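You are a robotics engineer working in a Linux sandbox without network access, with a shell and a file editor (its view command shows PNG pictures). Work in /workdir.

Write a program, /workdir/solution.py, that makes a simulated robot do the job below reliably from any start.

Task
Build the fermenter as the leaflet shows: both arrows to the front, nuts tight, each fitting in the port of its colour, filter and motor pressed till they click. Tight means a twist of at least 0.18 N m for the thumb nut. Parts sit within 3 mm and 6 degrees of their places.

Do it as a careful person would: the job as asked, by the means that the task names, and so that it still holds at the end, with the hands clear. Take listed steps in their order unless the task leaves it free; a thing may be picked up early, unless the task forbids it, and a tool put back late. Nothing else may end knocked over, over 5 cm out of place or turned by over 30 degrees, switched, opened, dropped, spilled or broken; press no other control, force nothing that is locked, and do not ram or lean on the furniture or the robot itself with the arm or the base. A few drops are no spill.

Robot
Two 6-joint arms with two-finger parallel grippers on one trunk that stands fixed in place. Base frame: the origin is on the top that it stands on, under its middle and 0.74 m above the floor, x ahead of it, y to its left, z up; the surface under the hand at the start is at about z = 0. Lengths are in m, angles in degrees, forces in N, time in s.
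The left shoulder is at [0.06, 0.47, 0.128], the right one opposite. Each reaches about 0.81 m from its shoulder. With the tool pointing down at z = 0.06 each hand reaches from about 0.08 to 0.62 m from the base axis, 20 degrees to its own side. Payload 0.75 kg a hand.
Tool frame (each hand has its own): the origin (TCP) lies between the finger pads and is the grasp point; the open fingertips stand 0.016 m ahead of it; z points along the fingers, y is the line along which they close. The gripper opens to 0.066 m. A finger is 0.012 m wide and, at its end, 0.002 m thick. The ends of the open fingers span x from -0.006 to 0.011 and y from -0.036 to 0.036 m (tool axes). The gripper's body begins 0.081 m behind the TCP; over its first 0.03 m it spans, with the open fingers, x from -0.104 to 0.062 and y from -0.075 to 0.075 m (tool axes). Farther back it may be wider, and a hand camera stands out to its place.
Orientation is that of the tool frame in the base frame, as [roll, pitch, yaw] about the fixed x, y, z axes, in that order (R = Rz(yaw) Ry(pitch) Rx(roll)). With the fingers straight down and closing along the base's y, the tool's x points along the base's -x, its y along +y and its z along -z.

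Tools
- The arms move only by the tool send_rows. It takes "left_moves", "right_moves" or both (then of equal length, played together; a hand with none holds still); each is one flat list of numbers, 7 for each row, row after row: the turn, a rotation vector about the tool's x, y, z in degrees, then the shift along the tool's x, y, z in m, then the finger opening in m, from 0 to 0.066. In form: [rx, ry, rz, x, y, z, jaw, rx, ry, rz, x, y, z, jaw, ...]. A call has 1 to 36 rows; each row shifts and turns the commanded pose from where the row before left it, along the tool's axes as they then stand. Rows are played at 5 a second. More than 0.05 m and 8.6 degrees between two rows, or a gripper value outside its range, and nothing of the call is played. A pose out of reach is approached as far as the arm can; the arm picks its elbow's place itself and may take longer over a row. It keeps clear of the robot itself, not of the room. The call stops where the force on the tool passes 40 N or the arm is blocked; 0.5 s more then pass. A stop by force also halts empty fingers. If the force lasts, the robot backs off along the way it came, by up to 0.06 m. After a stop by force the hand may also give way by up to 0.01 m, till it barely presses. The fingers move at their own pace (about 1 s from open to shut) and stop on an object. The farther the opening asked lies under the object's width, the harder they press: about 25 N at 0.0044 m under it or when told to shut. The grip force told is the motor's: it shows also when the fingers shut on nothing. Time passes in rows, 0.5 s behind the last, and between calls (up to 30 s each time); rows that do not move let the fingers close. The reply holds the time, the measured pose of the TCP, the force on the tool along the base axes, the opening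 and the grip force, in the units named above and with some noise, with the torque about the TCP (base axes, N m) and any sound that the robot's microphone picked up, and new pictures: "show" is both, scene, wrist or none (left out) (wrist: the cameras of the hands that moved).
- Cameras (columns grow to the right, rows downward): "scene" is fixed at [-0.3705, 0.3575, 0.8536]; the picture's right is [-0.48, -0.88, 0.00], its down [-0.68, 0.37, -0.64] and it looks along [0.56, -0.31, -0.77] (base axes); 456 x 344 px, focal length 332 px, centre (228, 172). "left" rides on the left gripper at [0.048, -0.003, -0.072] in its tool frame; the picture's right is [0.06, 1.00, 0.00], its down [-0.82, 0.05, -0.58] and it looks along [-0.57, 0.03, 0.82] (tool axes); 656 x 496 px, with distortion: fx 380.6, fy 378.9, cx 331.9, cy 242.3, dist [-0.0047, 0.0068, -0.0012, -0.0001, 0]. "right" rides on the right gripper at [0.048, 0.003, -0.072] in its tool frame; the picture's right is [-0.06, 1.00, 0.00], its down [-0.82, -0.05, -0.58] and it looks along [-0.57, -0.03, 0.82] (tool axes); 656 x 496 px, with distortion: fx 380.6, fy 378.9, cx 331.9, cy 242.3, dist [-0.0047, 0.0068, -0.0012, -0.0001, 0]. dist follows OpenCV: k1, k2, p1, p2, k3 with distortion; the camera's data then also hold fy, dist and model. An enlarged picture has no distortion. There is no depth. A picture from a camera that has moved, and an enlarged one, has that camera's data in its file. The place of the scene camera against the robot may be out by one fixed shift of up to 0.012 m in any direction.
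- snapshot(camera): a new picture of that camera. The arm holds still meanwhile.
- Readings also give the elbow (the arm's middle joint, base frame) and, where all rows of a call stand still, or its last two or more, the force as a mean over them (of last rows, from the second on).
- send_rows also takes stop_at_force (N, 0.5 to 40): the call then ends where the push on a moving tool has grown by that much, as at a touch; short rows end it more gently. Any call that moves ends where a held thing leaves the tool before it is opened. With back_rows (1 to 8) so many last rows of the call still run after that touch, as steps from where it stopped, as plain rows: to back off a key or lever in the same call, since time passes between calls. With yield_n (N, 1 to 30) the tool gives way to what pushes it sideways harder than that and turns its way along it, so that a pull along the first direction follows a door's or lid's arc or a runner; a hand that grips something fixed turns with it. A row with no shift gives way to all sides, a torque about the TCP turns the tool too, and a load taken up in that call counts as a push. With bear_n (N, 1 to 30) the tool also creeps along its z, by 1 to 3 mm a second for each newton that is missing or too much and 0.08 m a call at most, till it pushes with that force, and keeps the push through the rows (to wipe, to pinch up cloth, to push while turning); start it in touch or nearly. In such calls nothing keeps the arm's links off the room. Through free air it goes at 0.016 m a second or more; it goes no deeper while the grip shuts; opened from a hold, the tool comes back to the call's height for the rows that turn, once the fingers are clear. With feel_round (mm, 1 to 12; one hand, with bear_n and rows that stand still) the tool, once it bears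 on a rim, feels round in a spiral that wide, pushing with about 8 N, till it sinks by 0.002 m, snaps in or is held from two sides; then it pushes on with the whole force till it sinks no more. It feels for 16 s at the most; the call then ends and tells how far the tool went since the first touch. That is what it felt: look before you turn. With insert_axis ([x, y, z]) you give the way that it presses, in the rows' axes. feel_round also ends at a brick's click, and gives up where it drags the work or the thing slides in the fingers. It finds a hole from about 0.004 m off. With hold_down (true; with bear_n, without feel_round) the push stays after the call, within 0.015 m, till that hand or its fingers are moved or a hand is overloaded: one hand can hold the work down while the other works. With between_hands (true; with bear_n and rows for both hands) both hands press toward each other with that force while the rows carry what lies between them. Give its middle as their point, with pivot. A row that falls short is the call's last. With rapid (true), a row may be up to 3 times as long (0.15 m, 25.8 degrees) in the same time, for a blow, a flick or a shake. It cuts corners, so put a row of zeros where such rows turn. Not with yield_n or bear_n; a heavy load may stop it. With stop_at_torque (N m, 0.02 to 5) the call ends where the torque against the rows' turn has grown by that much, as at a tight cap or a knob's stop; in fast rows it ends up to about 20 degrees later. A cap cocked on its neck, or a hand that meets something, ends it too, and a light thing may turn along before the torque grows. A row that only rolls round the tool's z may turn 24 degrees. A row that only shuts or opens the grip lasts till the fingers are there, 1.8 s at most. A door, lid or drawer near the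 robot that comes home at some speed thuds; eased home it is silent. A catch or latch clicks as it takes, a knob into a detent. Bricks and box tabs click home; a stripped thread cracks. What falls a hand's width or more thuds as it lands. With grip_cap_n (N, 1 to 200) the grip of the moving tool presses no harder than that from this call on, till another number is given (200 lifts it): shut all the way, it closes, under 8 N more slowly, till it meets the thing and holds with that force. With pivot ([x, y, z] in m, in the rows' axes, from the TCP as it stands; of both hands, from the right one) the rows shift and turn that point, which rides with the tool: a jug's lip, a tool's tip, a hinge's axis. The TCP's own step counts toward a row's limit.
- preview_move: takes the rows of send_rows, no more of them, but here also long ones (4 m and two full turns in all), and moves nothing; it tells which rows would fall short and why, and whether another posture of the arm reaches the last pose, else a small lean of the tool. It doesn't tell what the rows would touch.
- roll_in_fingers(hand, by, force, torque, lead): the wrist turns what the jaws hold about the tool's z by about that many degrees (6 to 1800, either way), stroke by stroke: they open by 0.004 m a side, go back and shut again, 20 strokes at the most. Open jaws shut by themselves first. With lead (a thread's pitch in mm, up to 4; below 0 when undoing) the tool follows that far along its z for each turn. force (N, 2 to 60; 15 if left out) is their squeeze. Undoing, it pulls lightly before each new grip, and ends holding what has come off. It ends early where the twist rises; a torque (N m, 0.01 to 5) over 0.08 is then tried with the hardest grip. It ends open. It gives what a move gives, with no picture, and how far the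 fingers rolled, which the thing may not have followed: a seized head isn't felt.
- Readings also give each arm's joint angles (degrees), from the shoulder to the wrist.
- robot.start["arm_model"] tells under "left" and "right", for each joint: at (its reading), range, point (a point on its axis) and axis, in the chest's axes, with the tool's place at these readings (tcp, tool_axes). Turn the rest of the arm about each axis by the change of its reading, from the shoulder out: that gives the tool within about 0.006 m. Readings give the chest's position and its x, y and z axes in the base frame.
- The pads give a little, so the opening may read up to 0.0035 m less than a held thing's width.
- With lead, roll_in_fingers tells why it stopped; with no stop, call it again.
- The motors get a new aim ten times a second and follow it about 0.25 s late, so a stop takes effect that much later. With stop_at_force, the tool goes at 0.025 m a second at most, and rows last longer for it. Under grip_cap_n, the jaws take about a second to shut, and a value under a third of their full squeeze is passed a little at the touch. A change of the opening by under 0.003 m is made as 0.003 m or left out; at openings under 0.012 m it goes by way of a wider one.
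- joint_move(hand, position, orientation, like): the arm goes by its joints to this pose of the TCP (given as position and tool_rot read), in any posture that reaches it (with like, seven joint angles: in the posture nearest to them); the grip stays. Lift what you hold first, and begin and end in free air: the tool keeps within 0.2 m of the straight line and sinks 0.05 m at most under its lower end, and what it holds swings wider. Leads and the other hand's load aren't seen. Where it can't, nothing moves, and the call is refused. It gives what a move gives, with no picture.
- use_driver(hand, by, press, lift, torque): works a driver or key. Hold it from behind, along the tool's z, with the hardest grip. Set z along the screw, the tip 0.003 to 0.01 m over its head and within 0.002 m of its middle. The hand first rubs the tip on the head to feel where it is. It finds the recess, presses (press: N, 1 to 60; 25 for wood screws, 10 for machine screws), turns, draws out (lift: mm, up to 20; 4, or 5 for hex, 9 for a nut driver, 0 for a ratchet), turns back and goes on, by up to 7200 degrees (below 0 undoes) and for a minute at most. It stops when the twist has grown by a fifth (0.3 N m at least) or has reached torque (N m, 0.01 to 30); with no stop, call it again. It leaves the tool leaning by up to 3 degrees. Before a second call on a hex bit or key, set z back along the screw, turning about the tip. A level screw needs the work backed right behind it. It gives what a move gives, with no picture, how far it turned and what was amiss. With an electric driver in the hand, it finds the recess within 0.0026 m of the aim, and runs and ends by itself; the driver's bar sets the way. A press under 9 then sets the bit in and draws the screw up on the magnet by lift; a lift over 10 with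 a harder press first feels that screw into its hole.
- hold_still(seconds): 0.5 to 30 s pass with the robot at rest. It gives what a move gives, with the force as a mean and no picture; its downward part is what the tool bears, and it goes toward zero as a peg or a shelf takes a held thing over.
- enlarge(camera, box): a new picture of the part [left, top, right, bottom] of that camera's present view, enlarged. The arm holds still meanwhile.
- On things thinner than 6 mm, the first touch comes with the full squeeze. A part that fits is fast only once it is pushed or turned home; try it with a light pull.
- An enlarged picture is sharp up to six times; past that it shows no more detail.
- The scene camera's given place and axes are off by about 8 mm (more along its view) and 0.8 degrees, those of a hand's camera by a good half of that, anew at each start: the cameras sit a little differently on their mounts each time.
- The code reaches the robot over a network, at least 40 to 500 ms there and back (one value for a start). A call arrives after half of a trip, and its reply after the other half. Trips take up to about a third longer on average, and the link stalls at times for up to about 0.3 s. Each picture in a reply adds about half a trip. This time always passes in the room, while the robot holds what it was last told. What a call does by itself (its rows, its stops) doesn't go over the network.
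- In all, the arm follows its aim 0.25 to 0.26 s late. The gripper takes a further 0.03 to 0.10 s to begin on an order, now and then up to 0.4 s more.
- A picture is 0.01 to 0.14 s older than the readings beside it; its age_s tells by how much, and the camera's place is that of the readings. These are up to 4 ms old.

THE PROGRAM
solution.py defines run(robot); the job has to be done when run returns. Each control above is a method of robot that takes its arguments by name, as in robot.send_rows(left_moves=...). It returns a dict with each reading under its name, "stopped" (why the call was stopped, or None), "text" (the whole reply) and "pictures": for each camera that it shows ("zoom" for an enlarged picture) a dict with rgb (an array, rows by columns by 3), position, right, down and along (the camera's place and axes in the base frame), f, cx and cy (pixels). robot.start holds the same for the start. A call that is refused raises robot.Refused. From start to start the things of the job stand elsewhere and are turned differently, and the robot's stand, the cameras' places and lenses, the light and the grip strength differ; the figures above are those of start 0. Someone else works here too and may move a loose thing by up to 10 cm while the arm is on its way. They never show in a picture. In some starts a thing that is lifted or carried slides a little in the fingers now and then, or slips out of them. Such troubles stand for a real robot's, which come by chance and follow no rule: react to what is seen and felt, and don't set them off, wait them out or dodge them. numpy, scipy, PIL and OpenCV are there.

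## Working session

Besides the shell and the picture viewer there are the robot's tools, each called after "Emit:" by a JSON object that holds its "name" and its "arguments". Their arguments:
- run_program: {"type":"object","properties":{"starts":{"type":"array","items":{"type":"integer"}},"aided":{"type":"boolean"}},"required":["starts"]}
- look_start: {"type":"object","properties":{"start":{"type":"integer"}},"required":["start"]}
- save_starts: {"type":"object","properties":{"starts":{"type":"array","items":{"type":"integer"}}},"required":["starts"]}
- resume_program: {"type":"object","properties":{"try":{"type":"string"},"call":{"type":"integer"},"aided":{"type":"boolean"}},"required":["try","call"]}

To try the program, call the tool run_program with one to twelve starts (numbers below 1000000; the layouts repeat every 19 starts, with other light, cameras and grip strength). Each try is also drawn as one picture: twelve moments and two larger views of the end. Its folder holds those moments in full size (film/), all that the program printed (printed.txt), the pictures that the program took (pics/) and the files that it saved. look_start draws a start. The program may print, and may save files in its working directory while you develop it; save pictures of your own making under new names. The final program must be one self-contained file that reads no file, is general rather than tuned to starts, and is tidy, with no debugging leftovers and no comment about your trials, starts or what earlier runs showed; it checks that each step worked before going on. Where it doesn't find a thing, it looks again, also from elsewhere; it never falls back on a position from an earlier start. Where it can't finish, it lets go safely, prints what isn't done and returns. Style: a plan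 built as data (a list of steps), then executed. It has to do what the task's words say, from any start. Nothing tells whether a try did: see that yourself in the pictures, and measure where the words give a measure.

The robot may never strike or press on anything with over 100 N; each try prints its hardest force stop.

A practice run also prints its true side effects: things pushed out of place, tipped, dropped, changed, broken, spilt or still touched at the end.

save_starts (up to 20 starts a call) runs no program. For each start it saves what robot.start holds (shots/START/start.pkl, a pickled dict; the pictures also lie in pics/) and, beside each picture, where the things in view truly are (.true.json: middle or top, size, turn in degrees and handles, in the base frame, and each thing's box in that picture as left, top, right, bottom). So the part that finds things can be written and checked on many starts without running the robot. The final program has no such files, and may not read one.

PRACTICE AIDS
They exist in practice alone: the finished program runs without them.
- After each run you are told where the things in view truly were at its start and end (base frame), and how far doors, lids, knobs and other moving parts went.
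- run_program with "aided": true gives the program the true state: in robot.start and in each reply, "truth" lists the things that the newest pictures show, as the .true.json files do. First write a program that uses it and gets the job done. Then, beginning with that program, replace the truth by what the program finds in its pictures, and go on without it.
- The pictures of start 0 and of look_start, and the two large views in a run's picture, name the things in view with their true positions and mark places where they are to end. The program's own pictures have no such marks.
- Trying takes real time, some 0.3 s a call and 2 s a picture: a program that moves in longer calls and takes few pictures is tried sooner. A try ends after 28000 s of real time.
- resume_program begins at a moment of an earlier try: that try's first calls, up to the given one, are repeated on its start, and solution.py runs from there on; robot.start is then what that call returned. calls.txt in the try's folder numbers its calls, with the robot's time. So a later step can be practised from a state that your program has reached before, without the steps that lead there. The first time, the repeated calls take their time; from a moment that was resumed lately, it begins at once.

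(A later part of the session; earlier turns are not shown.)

Emit:
{"name": "run_program", "arguments": {"starts": [100,101,102,103,104,105,106,107,108,109,110,111]}}

```text
start 100: the program ran to its end; ended at 1348 s after 704 calls; force stops 0; side effects: none; picture: runs/040_start100/film.png
truly, at the start (base frame, m): stirrer shaft middle [0.191, 0.284, 0.073], turned -65.0 degrees; head plate middle [0.018, 0.277, 0.017], turned -114.0 degrees; acidity probe middle [0.332, -0.281, 0.082], turned -72.0 degrees; oxygen probe middle [0.314, -0.229, 0.082], turned -72.0 degrees; temperature probe middle [0.261, -0.247, 0.084], turned -72.0 degrees; air pipe middle [0.244, -0.195, 0.079], turned -72.0 degrees; condenser middle [0.297, -0.177, 0.131], turned -72.0 degrees; thumb nut middle [0.184, 0.4, 0.009], turned 147.0 degrees; thumb nut middle [0.24, 0.378, 0.009], turned 77.0 degrees; air filter middle [0.278, -0.299, 0.122], turned 108.0 degrees; stirrer motor middle [0.095, -0.184, 0.018], turned 106.0 degrees; probe holder middle [0.288, -0.238, 0.057], turned -72.0 degrees; fermenter stand middle [0.168, 0.05, 0.079], turned -90.0 degrees; leaflet middle [0.452, 0.331, 0.133], turned -76.0 degrees
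truly, at the end (base frame, m): stirrer shaft middle [0.168, 0.05, 0.109], turned -95.0 degrees; head plate middle [0.168, 0.05, 0.155], turned -91.0 degrees; acidity probe middle [0.142, 0.071, 0.124], turned 20.0 degrees; oxygen probe middle [0.14, 0.031, 0.124], turned -53.0 degrees; temperature probe middle [0.178, 0.018, 0.126], turned -21.0 degrees; air pipe middle [0.178, 0.082, 0.121], turned 70.0 degrees; condenser middle [0.202, 0.05, 0.173], turned -41.0 degrees; thumb nut middle [0.168, -0.028, 0.155], turned 67.0 degrees; thumb nut middle [0.168, 0.128, 0.154], turned -26.0 degrees; air filter middle [0.178, 0.082, 0.194], turned -176.0 degrees; stirrer motor middle [0.168, 0.05, 0.204], turned -19.0 degrees; leaflet middle [0.452, 0.331, 0.133], turned -76.0 degrees; probe holder middle [0.288, -0.238, 0.057], turned -72.0 degrees; reagent jar cap middle [0.548, 0.66, 0.098], turned -75.0 degrees; glass slide carton middle [0.548, -0.53, 0.014], turned -83.0 degrees
place motor: the motor slipped from the fingers
The fermenter is built.

start 101: the program ran to its end; ended at 1194 s after 611 calls; force stops 0; side effects: none; picture: runs/040_start101/film.png
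truly, at the start (base frame, m): stirrer shaft middle [0.232, 0.174, 0.073], turned 70.0 degrees; head plate middle [0.046, 0.16, 0.017], turned 17.0 degrees; acidity probe middle [0.25, -0.354, 0.082], turned -119.0 degrees; oxygen probe middle [0.277, -0.306, 0.082], turned -119.0 degrees; temperature probe middle [0.228, -0.279, 0.084], turned -119.0 degrees; air pipe middle [0.255, -0.231, 0.079], turned -119.0 degrees; condenser middle [0.304, -0.258, 0.131], turned -119.0 degrees; thumb nut middle [0.177, 0.303, 0.009], turned 84.0 degrees; air filter middle [0.201, -0.327, 0.122], turned 61.0 degrees; stirrer motor middle [0.002, -0.207, 0.018], turned 169.0 degrees; probe holder middle [0.252, -0.293, 0.057], turned -119.0 degrees; reagent jar cap middle [0.548, 0.56, 0.098], turned -75.0 degrees; reagent jar middle [0.548, 0.56, 0.052], turned -75.0 degrees; fermenter stand middle [0.168, -0.05, 0.079], turned -90.0 degrees; leaflet middle [0.479, 0.138, 0.133], turned -83.0 degrees
truly, at the end (base frame, m): stirrer shaft middle [0.168, -0.05, 0.109], turned 51.0 degrees; head plate middle [0.168, -0.05, 0.155], turned -90.0 degrees; acidity probe middle [0.141, -0.03, 0.124], turned -20.0 degrees; oxygen probe middle [0.14, -0.07, 0.124], turned -100.0 degrees; temperature probe middle [0.179, -0.082, 0.126], turned -59.0 degrees; air pipe middle [0.178, -0.018, 0.121], turned -40.0 degrees; condenser middle [0.203, -0.049, 0.173], turned -80.0 degrees; thumb nut middle [0.168, -0.128, 0.155], turned -163.0 degrees; thumb nut middle [0.168, 0.028, 0.154], turned -171.0 degrees; air filter middle [0.178, -0.018, 0.194], turned 139.0 degrees; stirrer motor middle [0.168, -0.05, 0.204], turned 89.0 degrees; probe holder middle [0.252, -0.293, 0.057],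 turned -119.0 degrees; reagent jar cap middle [0.548, 0.56, 0.098], turned -75.0 degrees; reagent jar middle [0.548, 0.56, 0.052], turned -75.0 degrees
The fermenter is built.

start 102: the program ran to its end; ended at 1185 s after 609 calls; force stops 0; side effects: none; picture: runs/040_start102/film.png
truly, at the start (base frame, m): stirrer shaft middle [0.327, -0.113, 0.073], turned -101.0 degrees; head plate middle [0.163, 0.149, 0.017], turned 3.0 degrees; acidity probe middle [0.265, -0.37, 0.082], turned -114.0 degrees; oxygen probe middle [0.287, -0.32, 0.082], turned -114.0 degrees; temperature probe middle [0.235, -0.297, 0.084], turned -114.0 degrees; air pipe middle [0.258, -0.247, 0.079], turned -114.0 degrees; condenser middle [0.309, -0.269, 0.131], turned -114.0 degrees; thumb nut middle [0.182, 0.303, 0.009], turned 40.0 degrees; thumb nut middle [0.235, 0.348, 0.009], turned -93.0 degrees; air filter middle [0.213, -0.348, 0.122], turned 66.0 degrees; stirrer motor middle [0.075, -0.282, 0.018], turned -161.0 degrees; reagent jar cap middle [0.548, 0.56, 0.098], turned -75.0 degrees; probe holder middle [0.261, -0.309, 0.057], turned -114.0 degrees; reagent jar middle [0.548, 0.56, 0.052], turned -75.0 degrees; leaflet middle [0.463, 0.221, 0.133], turned -95.0 degrees
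truly, at the end (base frame, m): stirrer shaft middle [0.169, -0.05, 0.109], turned -80.0 degrees; head plate middle [0.168, -0.051, 0.155], turned -90.0 degrees; acidity probe middle [0.141, -0.031, 0.124], turned -11.0 degrees; oxygen probe middle [0.14, -0.071, 0.124], turned -90.0 degrees; temperature probe middle [0.179, -0.084, 0.126], turned -41.0 degrees; air pipe middle [0.179, -0.019, 0.121], turned -51.0 degrees; condenser middle [0.201, -0.051, 0.173], turned -70.0 degrees; thumb nut middle [0.168, 0.028, 0.154], turned -63.0 degrees; thumb nut middle [0.168, -0.128, 0.155], turned 89.0 degrees; air filter middle [0.179, -0.019, 0.194], turned 140.0 degrees; stirrer motor middle [0.168, -0.051, 0.204], turned 87.0 degrees; probe holder middle [0.261, -0.309, 0.057], turned -114.0 degrees; reagent jar cap middle [0.548, 0.56, 0.098], turned -75.0 degrees; leaflet middle [0.463, 0.221, 0.133], turned -95.0 degrees; reagent jar middle [0.548, 0.56, 0.052], turned -75.0 degrees
The fermenter is built.

start 103: the program ran to its end; ended at 1223 s after 555 calls; force stops 0; side effects: none; picture: runs/040_start103/film.png
truly, at the start (base frame, m): stirrer shaft middle [0.178, 0.243, 0.073], turned 91.0 degrees; head plate middle [0.017, 0.275, 0.017], turned 98.0 degrees; acidity probe middle [0.281, -0.235, 0.082], turned -73.0 degrees; oxygen probe middle [0.264, -0.182, 0.082], turned -73.0 degrees; temperature probe middle [0.211, -0.199, 0.084], turned -73.0 degrees; air pipe middle [0.194, -0.147, 0.079], turned -73.0 degrees; condenser middle [0.248, -0.13, 0.131], turned -73.0 degrees; thumb nut middle [0.257, 0.323, 0.009], turned 74.0 degrees; thumb nut middle [0.212, 0.407, 0.009], turned -64.0 degrees; air filter middle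 [0.227, -0.252, 0.122], turned 107.0 degrees; stirrer motor middle [0.078, -0.283, 0.018], turned -113.0 degrees; probe holder middle [0.237, -0.191, 0.057], turned -73.0 degrees; fermenter stand middle [0.168, 0.05, 0.079], turned -90.0 degrees; leaflet middle [0.405, 0.369, 0.133], turned -88.0 degrees
truly, at the end (base frame, m): stirrer shaft middle [0.167, 0.051, 0.109], turned 71.0 degrees; head plate middle [0.168, 0.051, 0.155], turned -90.0 degrees; acidity probe middle [0.14, 0.071, 0.124], turned 9.0 degrees; oxygen probe middle [0.14, 0.031, 0.124], turned -60.0 degrees; temperature probe middle [0.179, 0.019, 0.126], turned -30.0 degrees; air pipe middle [0.179, 0.083, 0.121], turned -78.0 degrees; condenser middle [0.201, 0.051, 0.173], turned -46.0 degrees; thumb nut middle [0.168, 0.128, 0.154], turned -20.0 degrees; thumb nut middle [0.168, -0.028, 0.155], turned -111.0 degrees; air filter middle [0.179, 0.083, 0.194], turned 165.0 degrees; stirrer motor middle [0.168, 0.051, 0.204], turned -9.0 degrees; leaflet middle [0.405, 0.369, 0.133], turned -88.0 degrees; probe holder middle [0.237, -0.191, 0.057], turned -73.0 degrees; glass slide carton middle [0.548, -0.53, 0.014], turned -83.0 degrees
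The fermenter is built.

start 104: the program ran to its end; ended at 1142 s after 568 calls; force stops 0; side effects: none; picture: runs/040_start104/film.png
truly, at the start (base frame, m): stirrer shaft middle [0.178, 0.176, 0.073], turned -61.0 degrees; head plate middle [0.019, 0.228, 0.017], turned 85.0 degrees; acidity probe middle [0.304, -0.403, 0.082], turned -78.0 degrees; oxygen probe middle [0.292, -0.349, 0.082], turned -78.0 degrees; temperature probe middle [0.238, -0.361, 0.084], turned -78.0 degrees; air pipe middle [0.226, -0.307, 0.079], turned -78.0 degrees; condenser middle [0.281, -0.296, 0.131], turned -78.0 degrees; thumb nut middle [0.29, 0.165, 0.009], turned 100.0 degrees; thumb nut middle [0.21, 0.317, 0.009], turned 117.0 degrees; air filter middle [0.249, -0.415, 0.122], turned 102.0 degrees; stirrer motor middle [0.085, -0.265, 0.018], turned -136.0 degrees; reagent jar cap middle [0.548, 0.56, 0.098], turned -75.0 degrees; probe holder middle [0.265, -0.355, 0.057], turned -78.0 degrees; reagent jar middle [0.548, 0.56, 0.052], turned -75.0 degrees; leaflet middle [0.501, 0.212, 0.133], turned -94.0 degrees; glass slide carton middle [0.548, -0.63, 0.014], turned -83.0 degrees
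truly, at the end (base frame, m): stirrer shaft middle [0.169, -0.051, 0.109], turned -70.0 degrees; head plate middle [0.168, -0.051, 0.155], turned -90.0 degrees; acidity probe middle [0.14, -0.032, 0.124], turned 40.0 degrees; oxygen probe middle [0.14, -0.072, 0.124], turned -90.0 degrees; temperature probe middle [0.178, -0.083, 0.126], turned 10.0 degrees; air pipe middle [0.18, -0.019, 0.121], turned -62.0 degrees; condenser middle [0.202, -0.052, 0.173], turned -41.0 degrees; thumb nut middle [0.168, 0.028, 0.154], turned 7.0 degrees; thumb nut middle [0.168, -0.128, 0.155], turned -127.0 degrees; air filter middle [0.18, -0.019, 0.194], turned -159.0 degrees; stirrer motor middle [0.168, -0.051, 0.204], turned 86.0 degrees; probe holder middle [0.265, -0.355, 0.057], turned -78.0 degrees; reagent jar cap middle [0.548, 0.56, 0.098], turned -75.0 degrees; reagent jar middle [0.548, 0.56, 0.052], turned -75.0 degrees; leaflet middle [0.501, 0.212, 0.133], turned -94.0 degrees
The fermenter is built.

start 105: the program ran to its end; ended at 1260 s after 654 calls; force stops 0; side effects: none; picture: runs/040_start105/film.png
truly, at the start (base frame, m): stirrer shaft middle [0.249, 0.254, 0.073], turned -166.0 degrees; head plate middle [0.07, 0.265, 0.017], turned -94.0 degrees; acidity probe middle [0.347, -0.274, 0.082], turned -54.0 degrees; oxygen probe middle [0.315, -0.23, 0.082], turned -54.0 degrees; temperature probe middle [0.269, -0.263, 0.084], turned -54.0 degrees; air pipe middle [0.237, -0.219, 0.079], turned -54.0 degrees; condenser middle [0.282, -0.186, 0.131], turned -54.0 degrees; thumb nut middle [0.273, 0.41, 0.009], turned 63.0 degrees; thumb nut middle [0.216, 0.345, 0.009], turned 149.0 degrees; air filter middle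 [0.302, -0.307, 0.122], turned 126.0 degrees; stirrer motor middle [0.09, -0.189, 0.018], turned -3.0 degrees; probe holder middle [0.292, -0.246, 0.057], turned -54.0 degrees; leaflet middle [0.455, 0.292, 0.133], turned -90.0 degrees; fermenter stand middle [0.168, 0.05, 0.079], turned -90.0 degrees; glass slide carton middle [0.548, -0.53, 0.014], turned -83.0 degrees
truly, at the end (base frame, m): stirrer shaft middle [0.168, 0.048, 0.109], turned 163.0 degrees; head plate middle [0.168, 0.049, 0.155], turned -91.0 degrees; acidity probe middle [0.14, 0.07, 0.124], turned -60.0 degrees; oxygen probe middle [0.14, 0.029, 0.124], turned -51.0 degrees; temperature probe middle [0.178, 0.016, 0.126], turned -21.0 degrees; air pipe middle [0.178, 0.081, 0.121], turned 78.0 degrees; condenser middle [0.202, 0.049, 0.173], turned -21.0 degrees; thumb nut middle [0.168, 0.128, 0.154], turned -68.0 degrees; thumb nut middle [0.168, -0.028, 0.155], turned 126.0 degrees; air filter middle [0.178, 0.081, 0.194], turned -150.0 degrees; stirrer motor middle [0.168, 0.049, 0.204], turned -49.0 degrees; probe holder middle [0.292, -0.247, 0.057], turned -54.0 degrees; leaflet middle [0.455, 0.292, 0.133], turned -90.0 degrees; reagent jar cap middle [0.548, 0.66, 0.098], turned -75.0 degrees; glass slide carton middle [0.548, -0.53, 0.014], turned -83.0 degrees; reagent jar middle [0.548, 0.66, 0.052], turned -75.0 degrees
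The fermenter is built.

start 106: the program ran to its end; ended at 1182 s after 610 calls; force stops 0; side effects: none; picture: runs/040_start106/film.png
truly, at the start (base frame, m): stirrer shaft middle [0.285, 0.144, 0.073], turned -175.0 degrees; head plate middle [0.039, 0.256, 0.017], turned -74.0 degrees; acidity probe middle [0.29, -0.334, 0.082], turned -119.0 degrees; oxygen probe middle [0.317, -0.286, 0.082], turned -119.0 degrees; temperature probe middle [0.268, -0.259, 0.084], turned -119.0 degrees; air pipe middle [0.295, -0.211, 0.079], turned -119.0 degrees; condenser middle [0.344, -0.238, 0.131], turned -119.0 degrees; thumb nut middle [0.162, 0.218, 0.009], turned 85.0 degrees; thumb nut middle [0.332, 0.275, 0.009], turned 95.0 degrees; air filter middle [0.241, -0.307, 0.122], turned 61.0 degrees; stirrer motor middle [0.05, -0.288, 0.018], turned -84.0 degrees; probe holder middle [0.293, -0.272, 0.057], turned -119.0 degrees; reagent jar cap middle [0.548, 0.56, 0.098], turned -75.0 degrees; reagent jar middle [0.548, 0.56, 0.052], turned -75.0 degrees; leaflet middle [0.504, 0.219, 0.133], turned -85.0 degrees; fermenter stand middle [0.168, -0.05, 0.079], turned -90.0 degrees
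truly, at the end (base frame, m): stirrer shaft middle [0.168, -0.049, 0.109], turned 155.0 degrees; head plate middle [0.168, -0.05, 0.155], turned -90.0 degrees; acidity probe middle [0.14, -0.03, 0.124], turned -20.0 degrees; oxygen probe middle [0.14, -0.07, 0.124], turned -111.0 degrees; temperature probe middle [0.179, -0.083, 0.126], turned -39.0 degrees; air pipe middle [0.179, -0.018, 0.121], turned -69.0 degrees; condenser middle [0.203, -0.05, 0.173], turned -80.0 degrees; thumb nut middle [0.168, 0.029, 0.154], turned 11.0 degrees; thumb nut middle [0.168, -0.127, 0.155], turned -43.0 degrees; air filter middle [0.179, -0.018, 0.194], turned 130.0 degrees; stirrer motor middle [0.168, -0.05, 0.204], turned -121.0 degrees; probe holder middle [0.293, -0.272, 0.057], turned -119.0 degrees; reagent jar cap middle [0.548, 0.56, 0.098], turned -75.0 degrees; reagent jar middle [0.548, 0.56, 0.052], turned -75.0 degrees; leaflet middle [0.504, 0.219, 0.133], turned -85.0 degrees
The fermenter is built.

start 107: the program ran to its end; ended at 1215 s after 587 calls; force stops 0; side effects: none; picture: runs/040_start107/film.png
truly, at the start (base frame, m): stirrer shaft middle [0.196, 0.166, 0.073], turned -47.0 degrees; head plate middle [0.037, 0.25, 0.017], turned -99.0 degrees; acidity probe middle [0.353, -0.384, 0.082], turned -83.0 degrees; oxygen probe middle [0.346, -0.33, 0.082], turned -83.0 degrees; temperature probe middle [0.29, -0.337, 0.084], turned -83.0 degrees; air pipe middle [0.284, -0.282, 0.079], turned -83.0 degrees; condenser middle [0.339, -0.275, 0.131], turned -83.0 degrees; thumb nut middle [0.151, 0.304, 0.009], turned -18.0 degrees; thumb nut middle [0.201, 0.284, 0.009], turned -112.0 degrees; air filter middle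 [0.297, -0.391, 0.122], turned 97.0 degrees; stirrer motor middle [0.055, -0.258, 0.018], turned -122.0 degrees; probe holder middle [0.318, -0.333, 0.057], turned -83.0 degrees; reagent jar cap middle [0.548, 0.56, 0.098], turned -75.0 degrees; reagent jar middle [0.548, 0.56, 0.052], turned -75.0 degrees; glass slide carton middle [0.548, -0.63, 0.014], turned -83.0 degrees
truly, at the end (base frame, m): stirrer shaft middle [0.168, -0.051, 0.109], turned -52.0 degrees; head plate middle [0.167, -0.051, 0.155], turned -90.0 degrees; acidity probe middle [0.14, -0.03, 0.124], turned 30.0 degrees; oxygen probe middle [0.139, -0.071, 0.124], turned -90.0 degrees; temperature probe middle [0.177, -0.084, 0.126], turned 6.0 degrees; air pipe middle [0.177, -0.018, 0.121], turned -60.0 degrees; condenser middle [0.201, -0.051, 0.173], turned -42.0 degrees; thumb nut middle [0.168, 0.028, 0.154], turned -78.0 degrees; thumb nut middle [0.168, -0.128, 0.155], turned 88.0 degrees; air filter middle [0.177, -0.018, 0.194], turned -170.0 degrees; stirrer motor middle [0.167, -0.051, 0.204], turned -22.0 degrees; probe holder middle [0.318, -0.333, 0.057], turned -83.0 degrees
place second nut: the second nut is not where it was
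place motor: the motor slipped from the fingers
The fermenter is built.

start 108: the program ran to its end; ended at 1340 s after 675 calls; force stops 0; side effects: none; picture: runs/040_start108/film.png
truly, at the start (base frame, m): stirrer shaft middle [0.259, 0.384, 0.073], turned 176.0 degrees; head plate middle [0.054, 0.272, 0.017], turned 170.0 degrees; acidity probe middle [0.305, -0.306, 0.082], turned -67.0 degrees; oxygen probe middle [0.283, -0.256, 0.082], turned -67.0 degrees; temperature probe middle [0.231, -0.278, 0.084], turned -67.0 degrees; air pipe middle [0.209, -0.228, 0.079], turned -67.0 degrees; condenser middle [0.261, -0.205, 0.131], turned -67.0 degrees; thumb nut middle [0.188, 0.174, 0.009], turned -106.0 degrees; thumb nut middle [0.337, 0.166, 0.009], turned -173.0 degrees; air filter middle [0.253, -0.329, 0.122], turned 113.0 degrees; stirrer motor middle [0.01, -0.248, 0.018], turned 104.0 degrees; probe holder middle [0.257, -0.267, 0.057], turned -67.0 degrees; reagent jar cap middle [0.548, 0.56, 0.098], turned -75.0 degrees; reagent jar middle [0.548, 0.56, 0.052], turned -75.0 degrees; leaflet middle [0.51, 0.163, 0.133], turned -92.0 degrees; fermenter stand middle [0.168, -0.05, 0.079], turned -90.0 degrees
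truly, at the end (base frame, m): stirrer shaft middle [0.169, -0.052, 0.109], turned 114.0 degrees; head plate middle [0.169, -0.053, 0.155], turned -92.0 degrees; acidity probe middle [0.141, -0.033, 0.124], turned 28.0 degrees; oxygen probe middle [0.14, -0.071, 0.124], turned -91.0 degrees; temperature probe middle [0.177, -0.086, 0.126], turned 8.0 degrees; air pipe middle [0.18, -0.022, 0.121], turned -62.0 degrees; condenser middle [0.202, -0.055, 0.173], turned -42.0 degrees; thumb nut middle [0.167, -0.13, 0.155], turned 51.0 degrees; thumb nut middle [0.171, 0.026, 0.154], turned 92.0 degrees; air filter middle [0.18, -0.022, 0.194], turned -173.0 degrees; stirrer motor middle [0.169, -0.053, 0.204], turned 99.0 degrees; probe holder middle [0.257, -0.267, 0.057], turned -67.0 degrees; reagent jar cap middle [0.548, 0.56, 0.098], turned -75.0 degrees; reagent jar middle [0.548, 0.56, 0.052], turned -75.0 degrees
The fermenter is built.

start 109: the program ran to its end; ended at 1244 s after 617 calls; force stops 0; side effects: none; picture: runs/040_start109/film.png
truly, at the start (base frame, m): stirrer shaft middle [0.218, 0.132, 0.073], turned 1.0 degrees; head plate middle [0.049, 0.161, 0.017], turned 16.0 degrees; acidity probe middle [0.351, -0.355, 0.082], turned -63.0 degrees; oxygen probe middle [0.326, -0.306, 0.082], turned -63.0 degrees; temperature probe middle [0.276, -0.332, 0.084], turned -63.0 degrees; air pipe middle [0.251, -0.283, 0.079], turned -63.0 degrees; condenser middle [0.301, -0.257, 0.131], turned -63.0 degrees; thumb nut middle [0.038, 0.314, 0.009], turned -43.0 degrees; thumb nut middle [0.27, 0.23, 0.009], turned 177.0 degrees; air filter middle [0.301, -0.381, 0.122], turned 117.0 degrees; stirrer motor middle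 [0.065, -0.276, 0.018], turned 156.0 degrees; probe holder middle [0.301, -0.319, 0.057], turned -63.0 degrees; reagent jar cap middle [0.548, 0.56, 0.098], turned -75.0 degrees; reagent jar middle [0.548, 0.56, 0.052], turned -75.0 degrees; leaflet middle [0.432, 0.197, 0.133], turned -90.0 degrees; fermenter stand middle [0.168, -0.05, 0.079], turned -90.0 degrees
truly, at the end (base frame, m): stirrer shaft middle [0.167, -0.05, 0.109], turned -20.0 degrees; head plate middle [0.168, -0.051, 0.155], turned -90.0 degrees; acidity probe middle [0.14, -0.031, 0.124], turned 40.0 degrees; oxygen probe middle [0.14, -0.071, 0.124], turned -90.0 degrees; temperature probe middle [0.179, -0.084, 0.126], turned 20.0 degrees; air pipe middle [0.178, -0.019, 0.121], turned -50.0 degrees; condenser middle [0.202, -0.051, 0.173], turned -30.0 degrees; thumb nut middle [0.168, -0.128, 0.155], turned -151.0 degrees; thumb nut middle [0.168, 0.028, 0.154], turned 82.0 degrees; air filter middle [0.178, -0.019, 0.194], turned -150.0 degrees; stirrer motor middle [0.168, -0.051, 0.204], turned 99.0 degrees; probe holder middle [0.301, -0.319, 0.057], turned -63.0 degrees; reagent jar cap middle [0.548, 0.56, 0.098], turned -75.0 degrees; leaflet middle [0.432, 0.197, 0.133], turned -90.0 degrees; reagent jar middle [0.548, 0.56, 0.052], turned -75.0 degrees
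The fermenter is built.

start 110: the program ran to its end; ended at 1280 s after 611 calls; force stops 0; side effects: none; picture: runs/040_start110/film.png
truly, at the start (base frame, m): stirrer shaft middle [0.283, 0.203, 0.073], turned -88.0 degrees; head plate middle [0.111, 0.234, 0.017], turned 1.0 degrees; acidity probe middle [0.262, -0.325, 0.082], turned -74.0 degrees; oxygen probe middle [0.246, -0.272, 0.082], turned -74.0 degrees; temperature probe middle [0.192, -0.287, 0.084], turned -74.0 degrees; air pipe middle [0.177, -0.235, 0.079], turned -74.0 degrees; condenser middle [0.231, -0.219, 0.131], turned -74.0 degrees; thumb nut middle [0.186, 0.358, 0.009], turned 72.0 degrees; thumb nut middle [0.326, 0.373, 0.009], turned 102.0 degrees; air filter middle [0.208, -0.34, 0.122], turned 106.0 degrees; stirrer motor middle [0.018, -0.292, 0.018], turned 89.0 degrees; reagent jar cap middle [0.548, 0.61, 0.098], turned -75.0 degrees; leaflet middle [0.487, 0.298, 0.133], turned -85.0 degrees; probe holder middle [0.219, -0.28, 0.057], turned -74.0 degrees; reagent jar middle [0.548, 0.61, 0.052], turned -75.0 degrees; glass slide carton middle [0.548, -0.58, 0.014], turned -83.0 degrees
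truly, at the end (base frame, m): stirrer shaft middle [0.168, 0.0, 0.109], turned -117.0 degrees; head plate middle [0.168, 0.001, 0.155], turned -90.0 degrees; acidity probe middle [0.14, 0.021, 0.124], turned 20.0 degrees; oxygen probe middle [0.14, -0.02, 0.124], turned -90.0 degrees; temperature probe middle [0.179, -0.031, 0.126], turned -10.0 degrees; air pipe middle [0.179, 0.033, 0.121], turned -51.0 degrees; condenser middle [0.203, 0.001, 0.173], turned -39.0 degrees; thumb nut middle [0.168, -0.078, 0.155], turned -91.0 degrees; thumb nut middle [0.168, 0.078, 0.154], turned 12.0 degrees; air filter middle [0.179, 0.033, 0.194], turned -171.0 degrees; stirrer motor middle [0.168, 0.001, 0.204], turned -108.0 degrees; probe holder middle [0.219, -0.28, 0.057], turned -74.0 degrees; leaflet middle [0.487, 0.298, 0.133], turned -85.0 degrees; reagent jar cap middle [0.548, 0.61, 0.098], turned -75.0 degrees; glass slide carton middle [0.548, -0.58, 0.014], turned -83.0 degrees
The fermenter is built.

start 111: the program ran to its end; ended at 1214 s after 616 calls; force stops 0; side effects: none; picture: runs/040_start111/film.png
truly, at the start (base frame, m): stirrer shaft middle [0.27, 0.135, 0.073], turned 80.0 degrees; head plate middle [0.055, 0.163, 0.017], turned -18.0 degrees; acidity probe middle [0.313, -0.324, 0.082], turned -105.0 degrees; oxygen probe middle [0.327, -0.271, 0.082], turned -105.0 degrees; temperature probe middle [0.273, -0.257, 0.084], turned -105.0 degrees; air pipe middle [0.287, -0.203, 0.079], turned -105.0 degrees; condenser middle [0.341, -0.218, 0.131], turned -105.0 degrees; thumb nut middle [0.222, 0.244, 0.009], turned 103.0 degrees; thumb nut middle [0.31, 0.289, 0.009], turned -165.0 degrees; air filter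 middle [0.259, -0.31, 0.122], turned 75.0 degrees; stirrer motor middle [0.12, -0.234, 0.018], turned -83.0 degrees; probe holder middle [0.3, -0.264, 0.057], turned -105.0 degrees; reagent jar cap middle [0.548, 0.56, 0.098], turned -75.0 degrees; fermenter stand middle [0.168, -0.05, 0.079], turned -90.0 degrees; reagent jar middle [0.548, 0.56, 0.052], turned -75.0 degrees
truly, at the end (base frame, m): stirrer shaft middle [0.168, -0.049, 0.109], turned 61.0 degrees; head plate middle [0.168, -0.05, 0.155], turned -90.0 degrees; acidity probe middle [0.141, -0.03, 0.124], turned -10.0 degrees; oxygen probe middle [0.14, -0.069, 0.124], turned -90.0 degrees; temperature probe middle [0.179, -0.083, 0.126], turned -30.0 degrees; air pipe middle [0.179, -0.018, 0.121], turned -60.0 degrees; condenser middle [0.203, -0.05, 0.173], turned -70.0 degrees; thumb nut middle [0.168, -0.128, 0.155], turned -68.0 degrees; thumb nut middle [0.168, 0.028, 0.154], turned 100.0 degrees; air filter middle [0.179, -0.018, 0.194], turned 138.0 degrees; stirrer motor middle [0.168, -0.05, 0.204], turned -99.0 degrees; probe holder middle [0.3, -0.264, 0.057], turned -105.0 degrees
place first nut: the first nut is not where it was
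place motor: the right arm cannot reach where it should
The fermenter is built.
```

View /workdir/runs/040_start100/film.png

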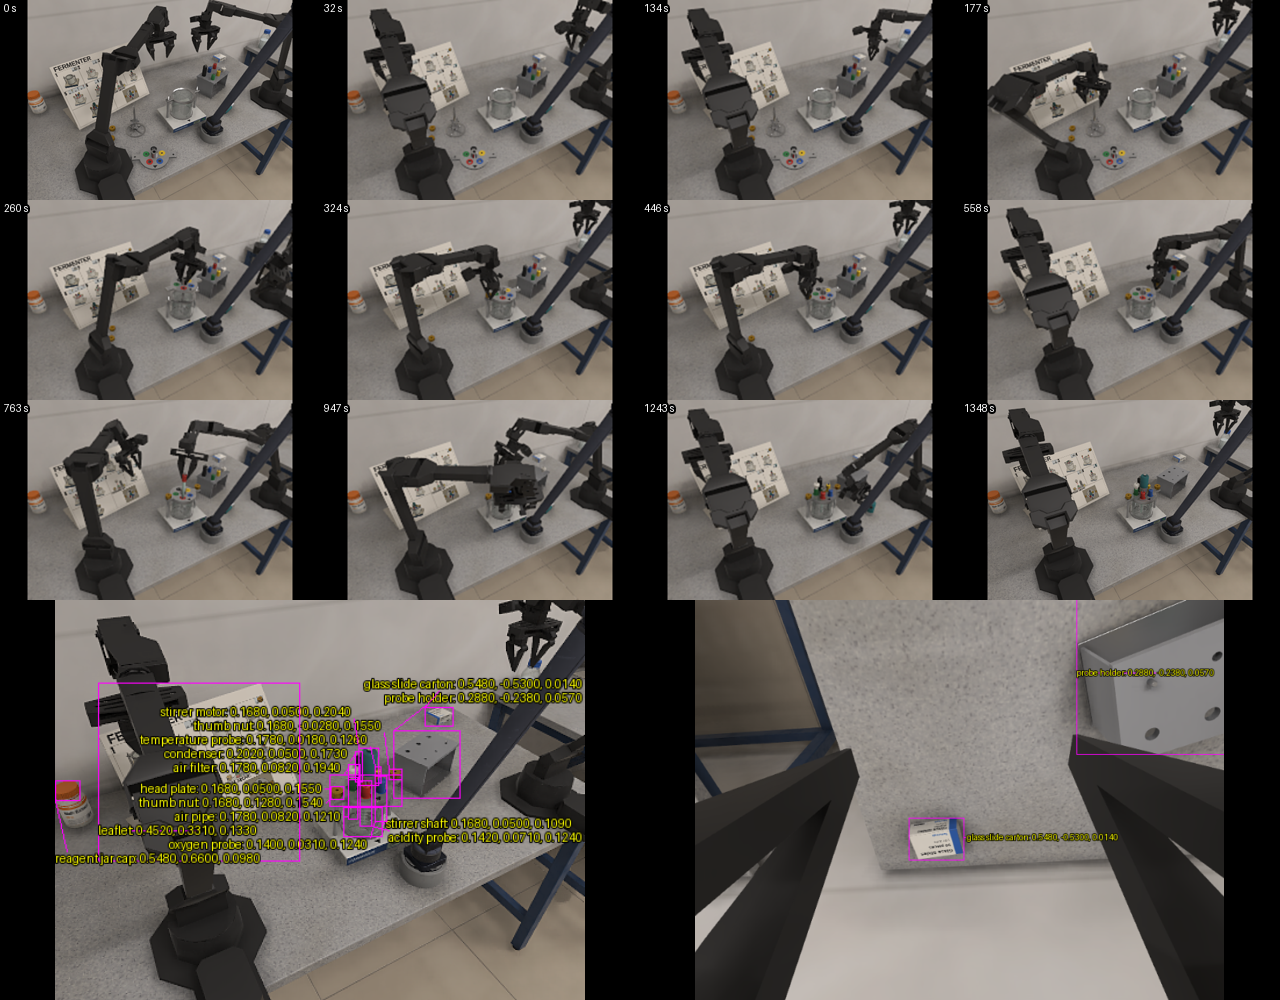

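```bash
cd /workdir; ls runs/040_start100 runs/040_start100/film; ls runs/040_start100/pics | tail -40; tail -130 runs/040_start100/calls.txt | cut -c1-150
```

```text
runs/040_start100:
calls.txt
film
film.png
pics
printed.txt
solution.py

runs/040_start100/film:
00_0s.png
01_32s.png
02_134s.png
03_177s.png
04_260s.png
05_324s.png
06_446s.png
07_558s.png
08_763s.png
09_947s.png
10_1243s.png
11_1348s.png
601_right.json
601_right.png
612_right.json
612_right.png
613_zoom.json
613_zoom.png
622_zoom.json
622_zoom.png
635_zoom.json
635_zoom.png
639_left.json
639_left.png
641_left.json
641_left.png
654_left.json
654_left.png
663_left.json
663_left.png
665_left.json
665_left.png
679_left.json
679_left.png
682_right.json
682_right.png
684_right.json
684_right.png
697_right.json
697_right.png
707_right.json
707_right.png
709_right.json
709_right.png
718_right.json
718_right.png
719_zoom.json
719_zoom.png
738_zoom.json
738_zoom.png
752_zoom.json
752_zoom.png
575 1073.8 s send_rows
576 1073.9 s enlarge
577 1081.7 s send_rows
578 1086.8 s send_rows
579 1093.1 s send_rows
580 1094.7 s send_rows
581 1095.7 s send_rows
582 1096.7 s send_rows
583 1098.3 s send_rows
584 1099.9 s send_rows
585 1101.5 s send_rows
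586 1103.2 s send_rows
587 1104.8 s send_rows
588 1106.8 s send_rows
589 1106.9 s enlarge
590 1120.9 s send_rows
591 1126.0 s send_rows
592 1126.2 s snapshot
593 1127.6 s send_rows
594 1127.7 s snapshot
595 1128.9 s send_rows
596 1131.1 s send_rows
597 1132.1 s send_rows
598 1133.1 s send_rows
599 1134.1 s send_rows
600 1135.1 s send_rows
601 1136.2 s send_rows
602 1137.2 s send_rows
603 1138.4 s send_rows
604 1140.4 s send_rows
605 1150.3 s send_rows
606 1156.5 s send_rows
607 1156.6 s snapshot
608 1158.6 s send_rows
609 1160.0 s send_rows
610 1161.6 s send_rows
611 1162.6 s send_rows
612 1163.7 s send_rows
613 1166.1 s send_rows
614 1167.5 s send_rows
615 1171.7 s send_rows
616 1171.8 s snapshot
617 1173.7 s send_rows
618 1173.8 s snapshot
619 1175.1 s send_rows
620 1176.1 s send_rows
621 1178.3 s send_rows
622 1179.3 s send_rows
623 1180.3 s send_rows
624 1181.3 s send_rows
625 1182.5 s send_rows
626 1184.5 s send_rows
627 1187.6 s send_rows
628 1188.6 s send_rows
629 1190.8 s send_rows
630 1192.5 s send_rows
631 1192.6 s snapshot
632 1203.6 s send_rows
633 1210.0 s send_rows
634 1210.1 s snapshot
635 1212.0 s send_rows
636 1212.0 s snapshot
637 1213.5 s send_rows
638 1215.7 s send_rows
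639 1216.7 s send_rows
640 1217.7 s send_rows
641 1218.7 s send_rows
642 1219.7 s send_rows
643 1220.8 s send_rows
644 1221.7 s send_rows
645 1222.9 s send_rows
646 1225.0 s send_rows
647 1233.5 s send_rows
648 1238.2 s send_rows
649 1238.2 s snapshot
650 1240.1 s send_rows
651 1241.3 s send_rows
652 1242.9 s send_rows
653 1244.0 s send_rows
654 1245.0 s send_rows
655 1247.4 s send_rows
656 1249.4 s send_rows
657 1255.6 s send_rows
658 1255.7 s snapshot
659 1257.5 s send_rows
660 1257.6 s snapshot
661 1258.8 s send_rows
662 1261.0 s send_rows
663 1262.0 s send_rows
664 1263.0 s send_rows
665 1264.3 s send_rows
666 1266.3 s send_rows
667 1271.0 s send_rows
668 1276.7 s send_rows
669 1276.8 s snapshot
670 1277.1 s enlarge
671 1278.8 s send_rows
672 1280.0 s send_rows
673 1281.2 s send_rows
674 1282.2 s send_rows
675 1283.2 s send_rows
676 1285.0 s send_rows
677 1286.5 s send_rows
678 1287.7 s send_rows
679 1289.5 s send_rows
680 1290.7 s send_rows
681 1291.9 s send_rows
682 1293.6 s send_rows
683 1295.2 s send_rows
684 1296.8 s send_rows
685 1297.8 s send_rows
686 1299.2 s send_rows
687 1301.6 s send_rows
688 1303.1 s send_rows
689 1303.2 s enlarge
690 1310.6 s send_rows
691 1314.0 s send_rows
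692 1320.8 s send_rows
693 1322.4 s send_rows
694 1323.6 s send_rows
695 1325.2 s send_rows
696 1326.8 s send_rows
697 1328.4 s send_rows
698 1330.0 s send_rows
699 1331.6 s send_rows
700 1333.2 s send_rows
701 1335.2 s send_rows
702 1335.4 s enlarge
703 1341.3 s send_rows
704 1347.8 s send_rows
```

```bash
cd /workdir && cat > dev/pm.py <<'E'
import sys,glob,os
from PIL import Image,ImageDraw
run=sys.argv[1]; ids=sys.argv[2]; cols=int(sys.argv[3]); w=int(sys.argv[4])
fs=sorted(glob.glob(f'/workdir/runs/{run}/pics/*.png'))
if '-' in ids:
    lo,hi=map(int,ids.split('-')); fs=[f for f in fs if lo<=int(os.path.basename(f).split('_')[0])<=hi]
else:
    s=set(map(int,ids.split(','))); fs=[f for f in fs if int(os.path.basename(f).split('_')[0]) in s]
h=w*496//656
M=Image.new('RGB',(cols*w,h*((len(fs)+cols-1)//cols)))
for k,f in enumerate(fs):
    im=Image.open(f).convert('RGB').resize((w,h)); ImageDraw.Draw(im).text((3,3),os.path.basename(f),fill=(255,255,0)); M.paste(im,((k%cols)*w,(k//cols)*h))
M.save(sys.argv[5] if len(sys.argv)>5 else '/workdir/out/m.png')
E
python dev/pm.py 040_start100 639-697 4 330 out/m100.png; ls runs/040_start107/pics | grep png | tail -18 | tr '\n' ' '; ls runs/040_start111/pics | grep png | tail -16| tr '\n' ' '; tail -105 runs/040_start107/calls.txt | awk '{printf "%s:%s:%s ",$1,$2,substr($4,1,3)}'; echo;  tail -105 runs/040_start111/calls.txt | awk '{printf "%s:%s:%s ",$1,$2,substr($4,1,3)}'
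```

```text
525_right.png 527_right.png 537_right.png 538_zoom.png 547_zoom.png 561_zoom.png 564_right.png 566_right.png 573_right.png 584_right.png 586_right.png 595_right.png 597_right.png 599_right.png 609_right.png 610_zoom.png 624_zoom.png 639_zoom.png 548_right.png 554_right.png 555_zoom.png 572_zoom.png 585_zoom.png 589_right.png 591_right.png 599_right.png 601_right.png 609_right.png 620_right.png 622_right.png 629_right.png 630_zoom.png 651_zoom.png 667_zoom.png 483:952.2:sen 484:954.1:sen 485:960.1:sen 486:967.3:sen 487:967.5:sna 488:968.0:enl 489:969.6:sen 490:970.9:sen 491:972.6:sen 492:974.3:sen 493:975.4:sen 494:976.4:sen 495:978.7:sen 496:980.0:sen 497:980.2:enl 498:987.8:sen 499:990.2:sen 500:996.8:sen 501:998.5:sen 502:1000.2:sen 503:1001.9:sen 504:1003.6:sen 505:1005.3:sen 506:1006.9:sen 507:1008.6:sen 508:1010.3:sen 509:1012.4:sen 510:1012.5:enl 511:1026.7:sen 512:1034.6:sen 513:1034.8:sna 514:1036.7:sen 515:1036.8:sna 516:1038.2:sen 517:1040.5:sen 518:1041.7:sen 519:1043.8:sen 520:1051.5:sen 521:1058.8:sen 522:1059.0:sna 523:1061.1:sen 524:1062.4:sen 525:1064.1:sen 526:1065.2:sen 527:1066.3:sen 528:1068.8:sen 529:1069.9:sen 530:1076.5:sen 531:1081.6:sen 532:1081.8:sna 533:1083.7:sen 534:1083.9:sna 535:1085.2:sen 536:1087.5:sen 537:1088.8:sen 538:1090.7:sen 539:1093.6:sen 540:1094.6:sen 541:1097.0:sen 542:1098.7:sen 543:1098.8:sna 544:1113.7:sen 545:1113.8:sna 546:1115.8:sen 547:1116.0:sna 548:1117.3:sen 549:1119.6:sen 550:1120.7:sen 551:1122.0:sen 552:1123.9:sen 553:1131.5:sen 554:1138.0:sen 555:1143.2:sen 556:1143.4:sna 557:1143.9:enl 558:1145.8:sen 559:1147.3:sen 560:1148.4:sen 561:1150.3:sen 562:1152.0:sen 563:1153.5:sen 564:1154.6:sen 565:1156.5:sen 566:1158.2:sen 567:1159.3:sen 568:1160.4:sen 569:1162.8:sen 570:1164.1:sen 571:1164.3:enl 572:1169.9:sen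 573:1177.4:sen 574:1184.7:sen 575:1186.3:sen 576:1187.4:sen 577:1188.5:sen 578:1190.2:sen 579:1191.8:sen 580:1193.5:sen 581:1195.2:sen 582:1197.0:sen 583:1198.6:sen 584:1200.7:sen 585:1201.0:enl 586:1208.6:sen 587:1214.5:sen 
512:970.1:sen 513:971.1:sen 514:972.3:sen 515:973.3:sen 516:974.3:sen 517:976.1:sen 518:977.7:sen 519:978.8:sen 520:979.8:sen 521:982.0:sen 522:983.2:sen 523:983.3:enl 524:990.6:sen 525:993.0:sen 526:999.3:sen 527:1000.5:sen 528:1002.1:sen 529:1003.7:sen 530:1005.3:sen 531:1006.9:sen 532:1008.5:sen 533:1010.1:sen 534:1012.1:sen 535:1012.2:enl 536:1026.0:sen 537:1030.8:sen 538:1035.3:sen 539:1035.5:sna 540:1037.7:sen 541:1037.8:sna 542:1039.0:sen 543:1040.6:sen 544:1041.6:sen 545:1043.8:sen 546:1056.0:sen 547:1060.8:sen 548:1060.8:sna 549:1063.1:sen 550:1063.2:sna 551:1066.2:sen 552:1067.2:sen 553:1068.3:sen 554:1069.3:sen 555:1071.3:sen 556:1081.9:sen 557:1088.5:sen 558:1088.6:sna 559:1090.7:sen 560:1091.9:sen 561:1093.5:sen 562:1094.5:sen 563:1095.5:sen 564:1097.9:sen 565:1098.9:sen 566:1111.3:sen 567:1116.3:sen 568:1116.4:sna 569:1118.6:sen 570:1118.7:sna 571:1119.9:sen 572:1122.1:sen 573:1123.1:sen 574:1125.1:sen 575:1134.0:sen 576:1140.9:sen 577:1141.0:sna 578:1141.2:enl 579:1142.8:sen 580:1144.2:sen 581:1145.2:sen 582:1146.3:sen 583:1147.3:sen 584:1148.3:sen 585:1149.3:sen 586:1150.3:sen 587:1151.3:sen 588:1152.3:sen 589:1153.9:sen 590:1155.3:sen 591:1156.7:sen 592:1157.7:sen 593:1159.3:sen 594:1160.9:sen 595:1161.9:sen 596:1162.9:sen 597:1165.3:sen 598:1166.5:sen 599:1166.6:enl 600:1173.9:sen 601:1177.2:sen 602:1184.3:sen 603:1185.9:sen 604:1186.9:sen 605:1187.9:sen 606:1189.3:sen 607:1190.9:sen 608:1192.5:sen 609:1194.1:sen 610:1195.7:sen 611:1197.3:sen 612:1198.9:sen 613:1201.0:sen 614:1201.0:enl 615:1208.6:sen 616:1214.4:sen 
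```

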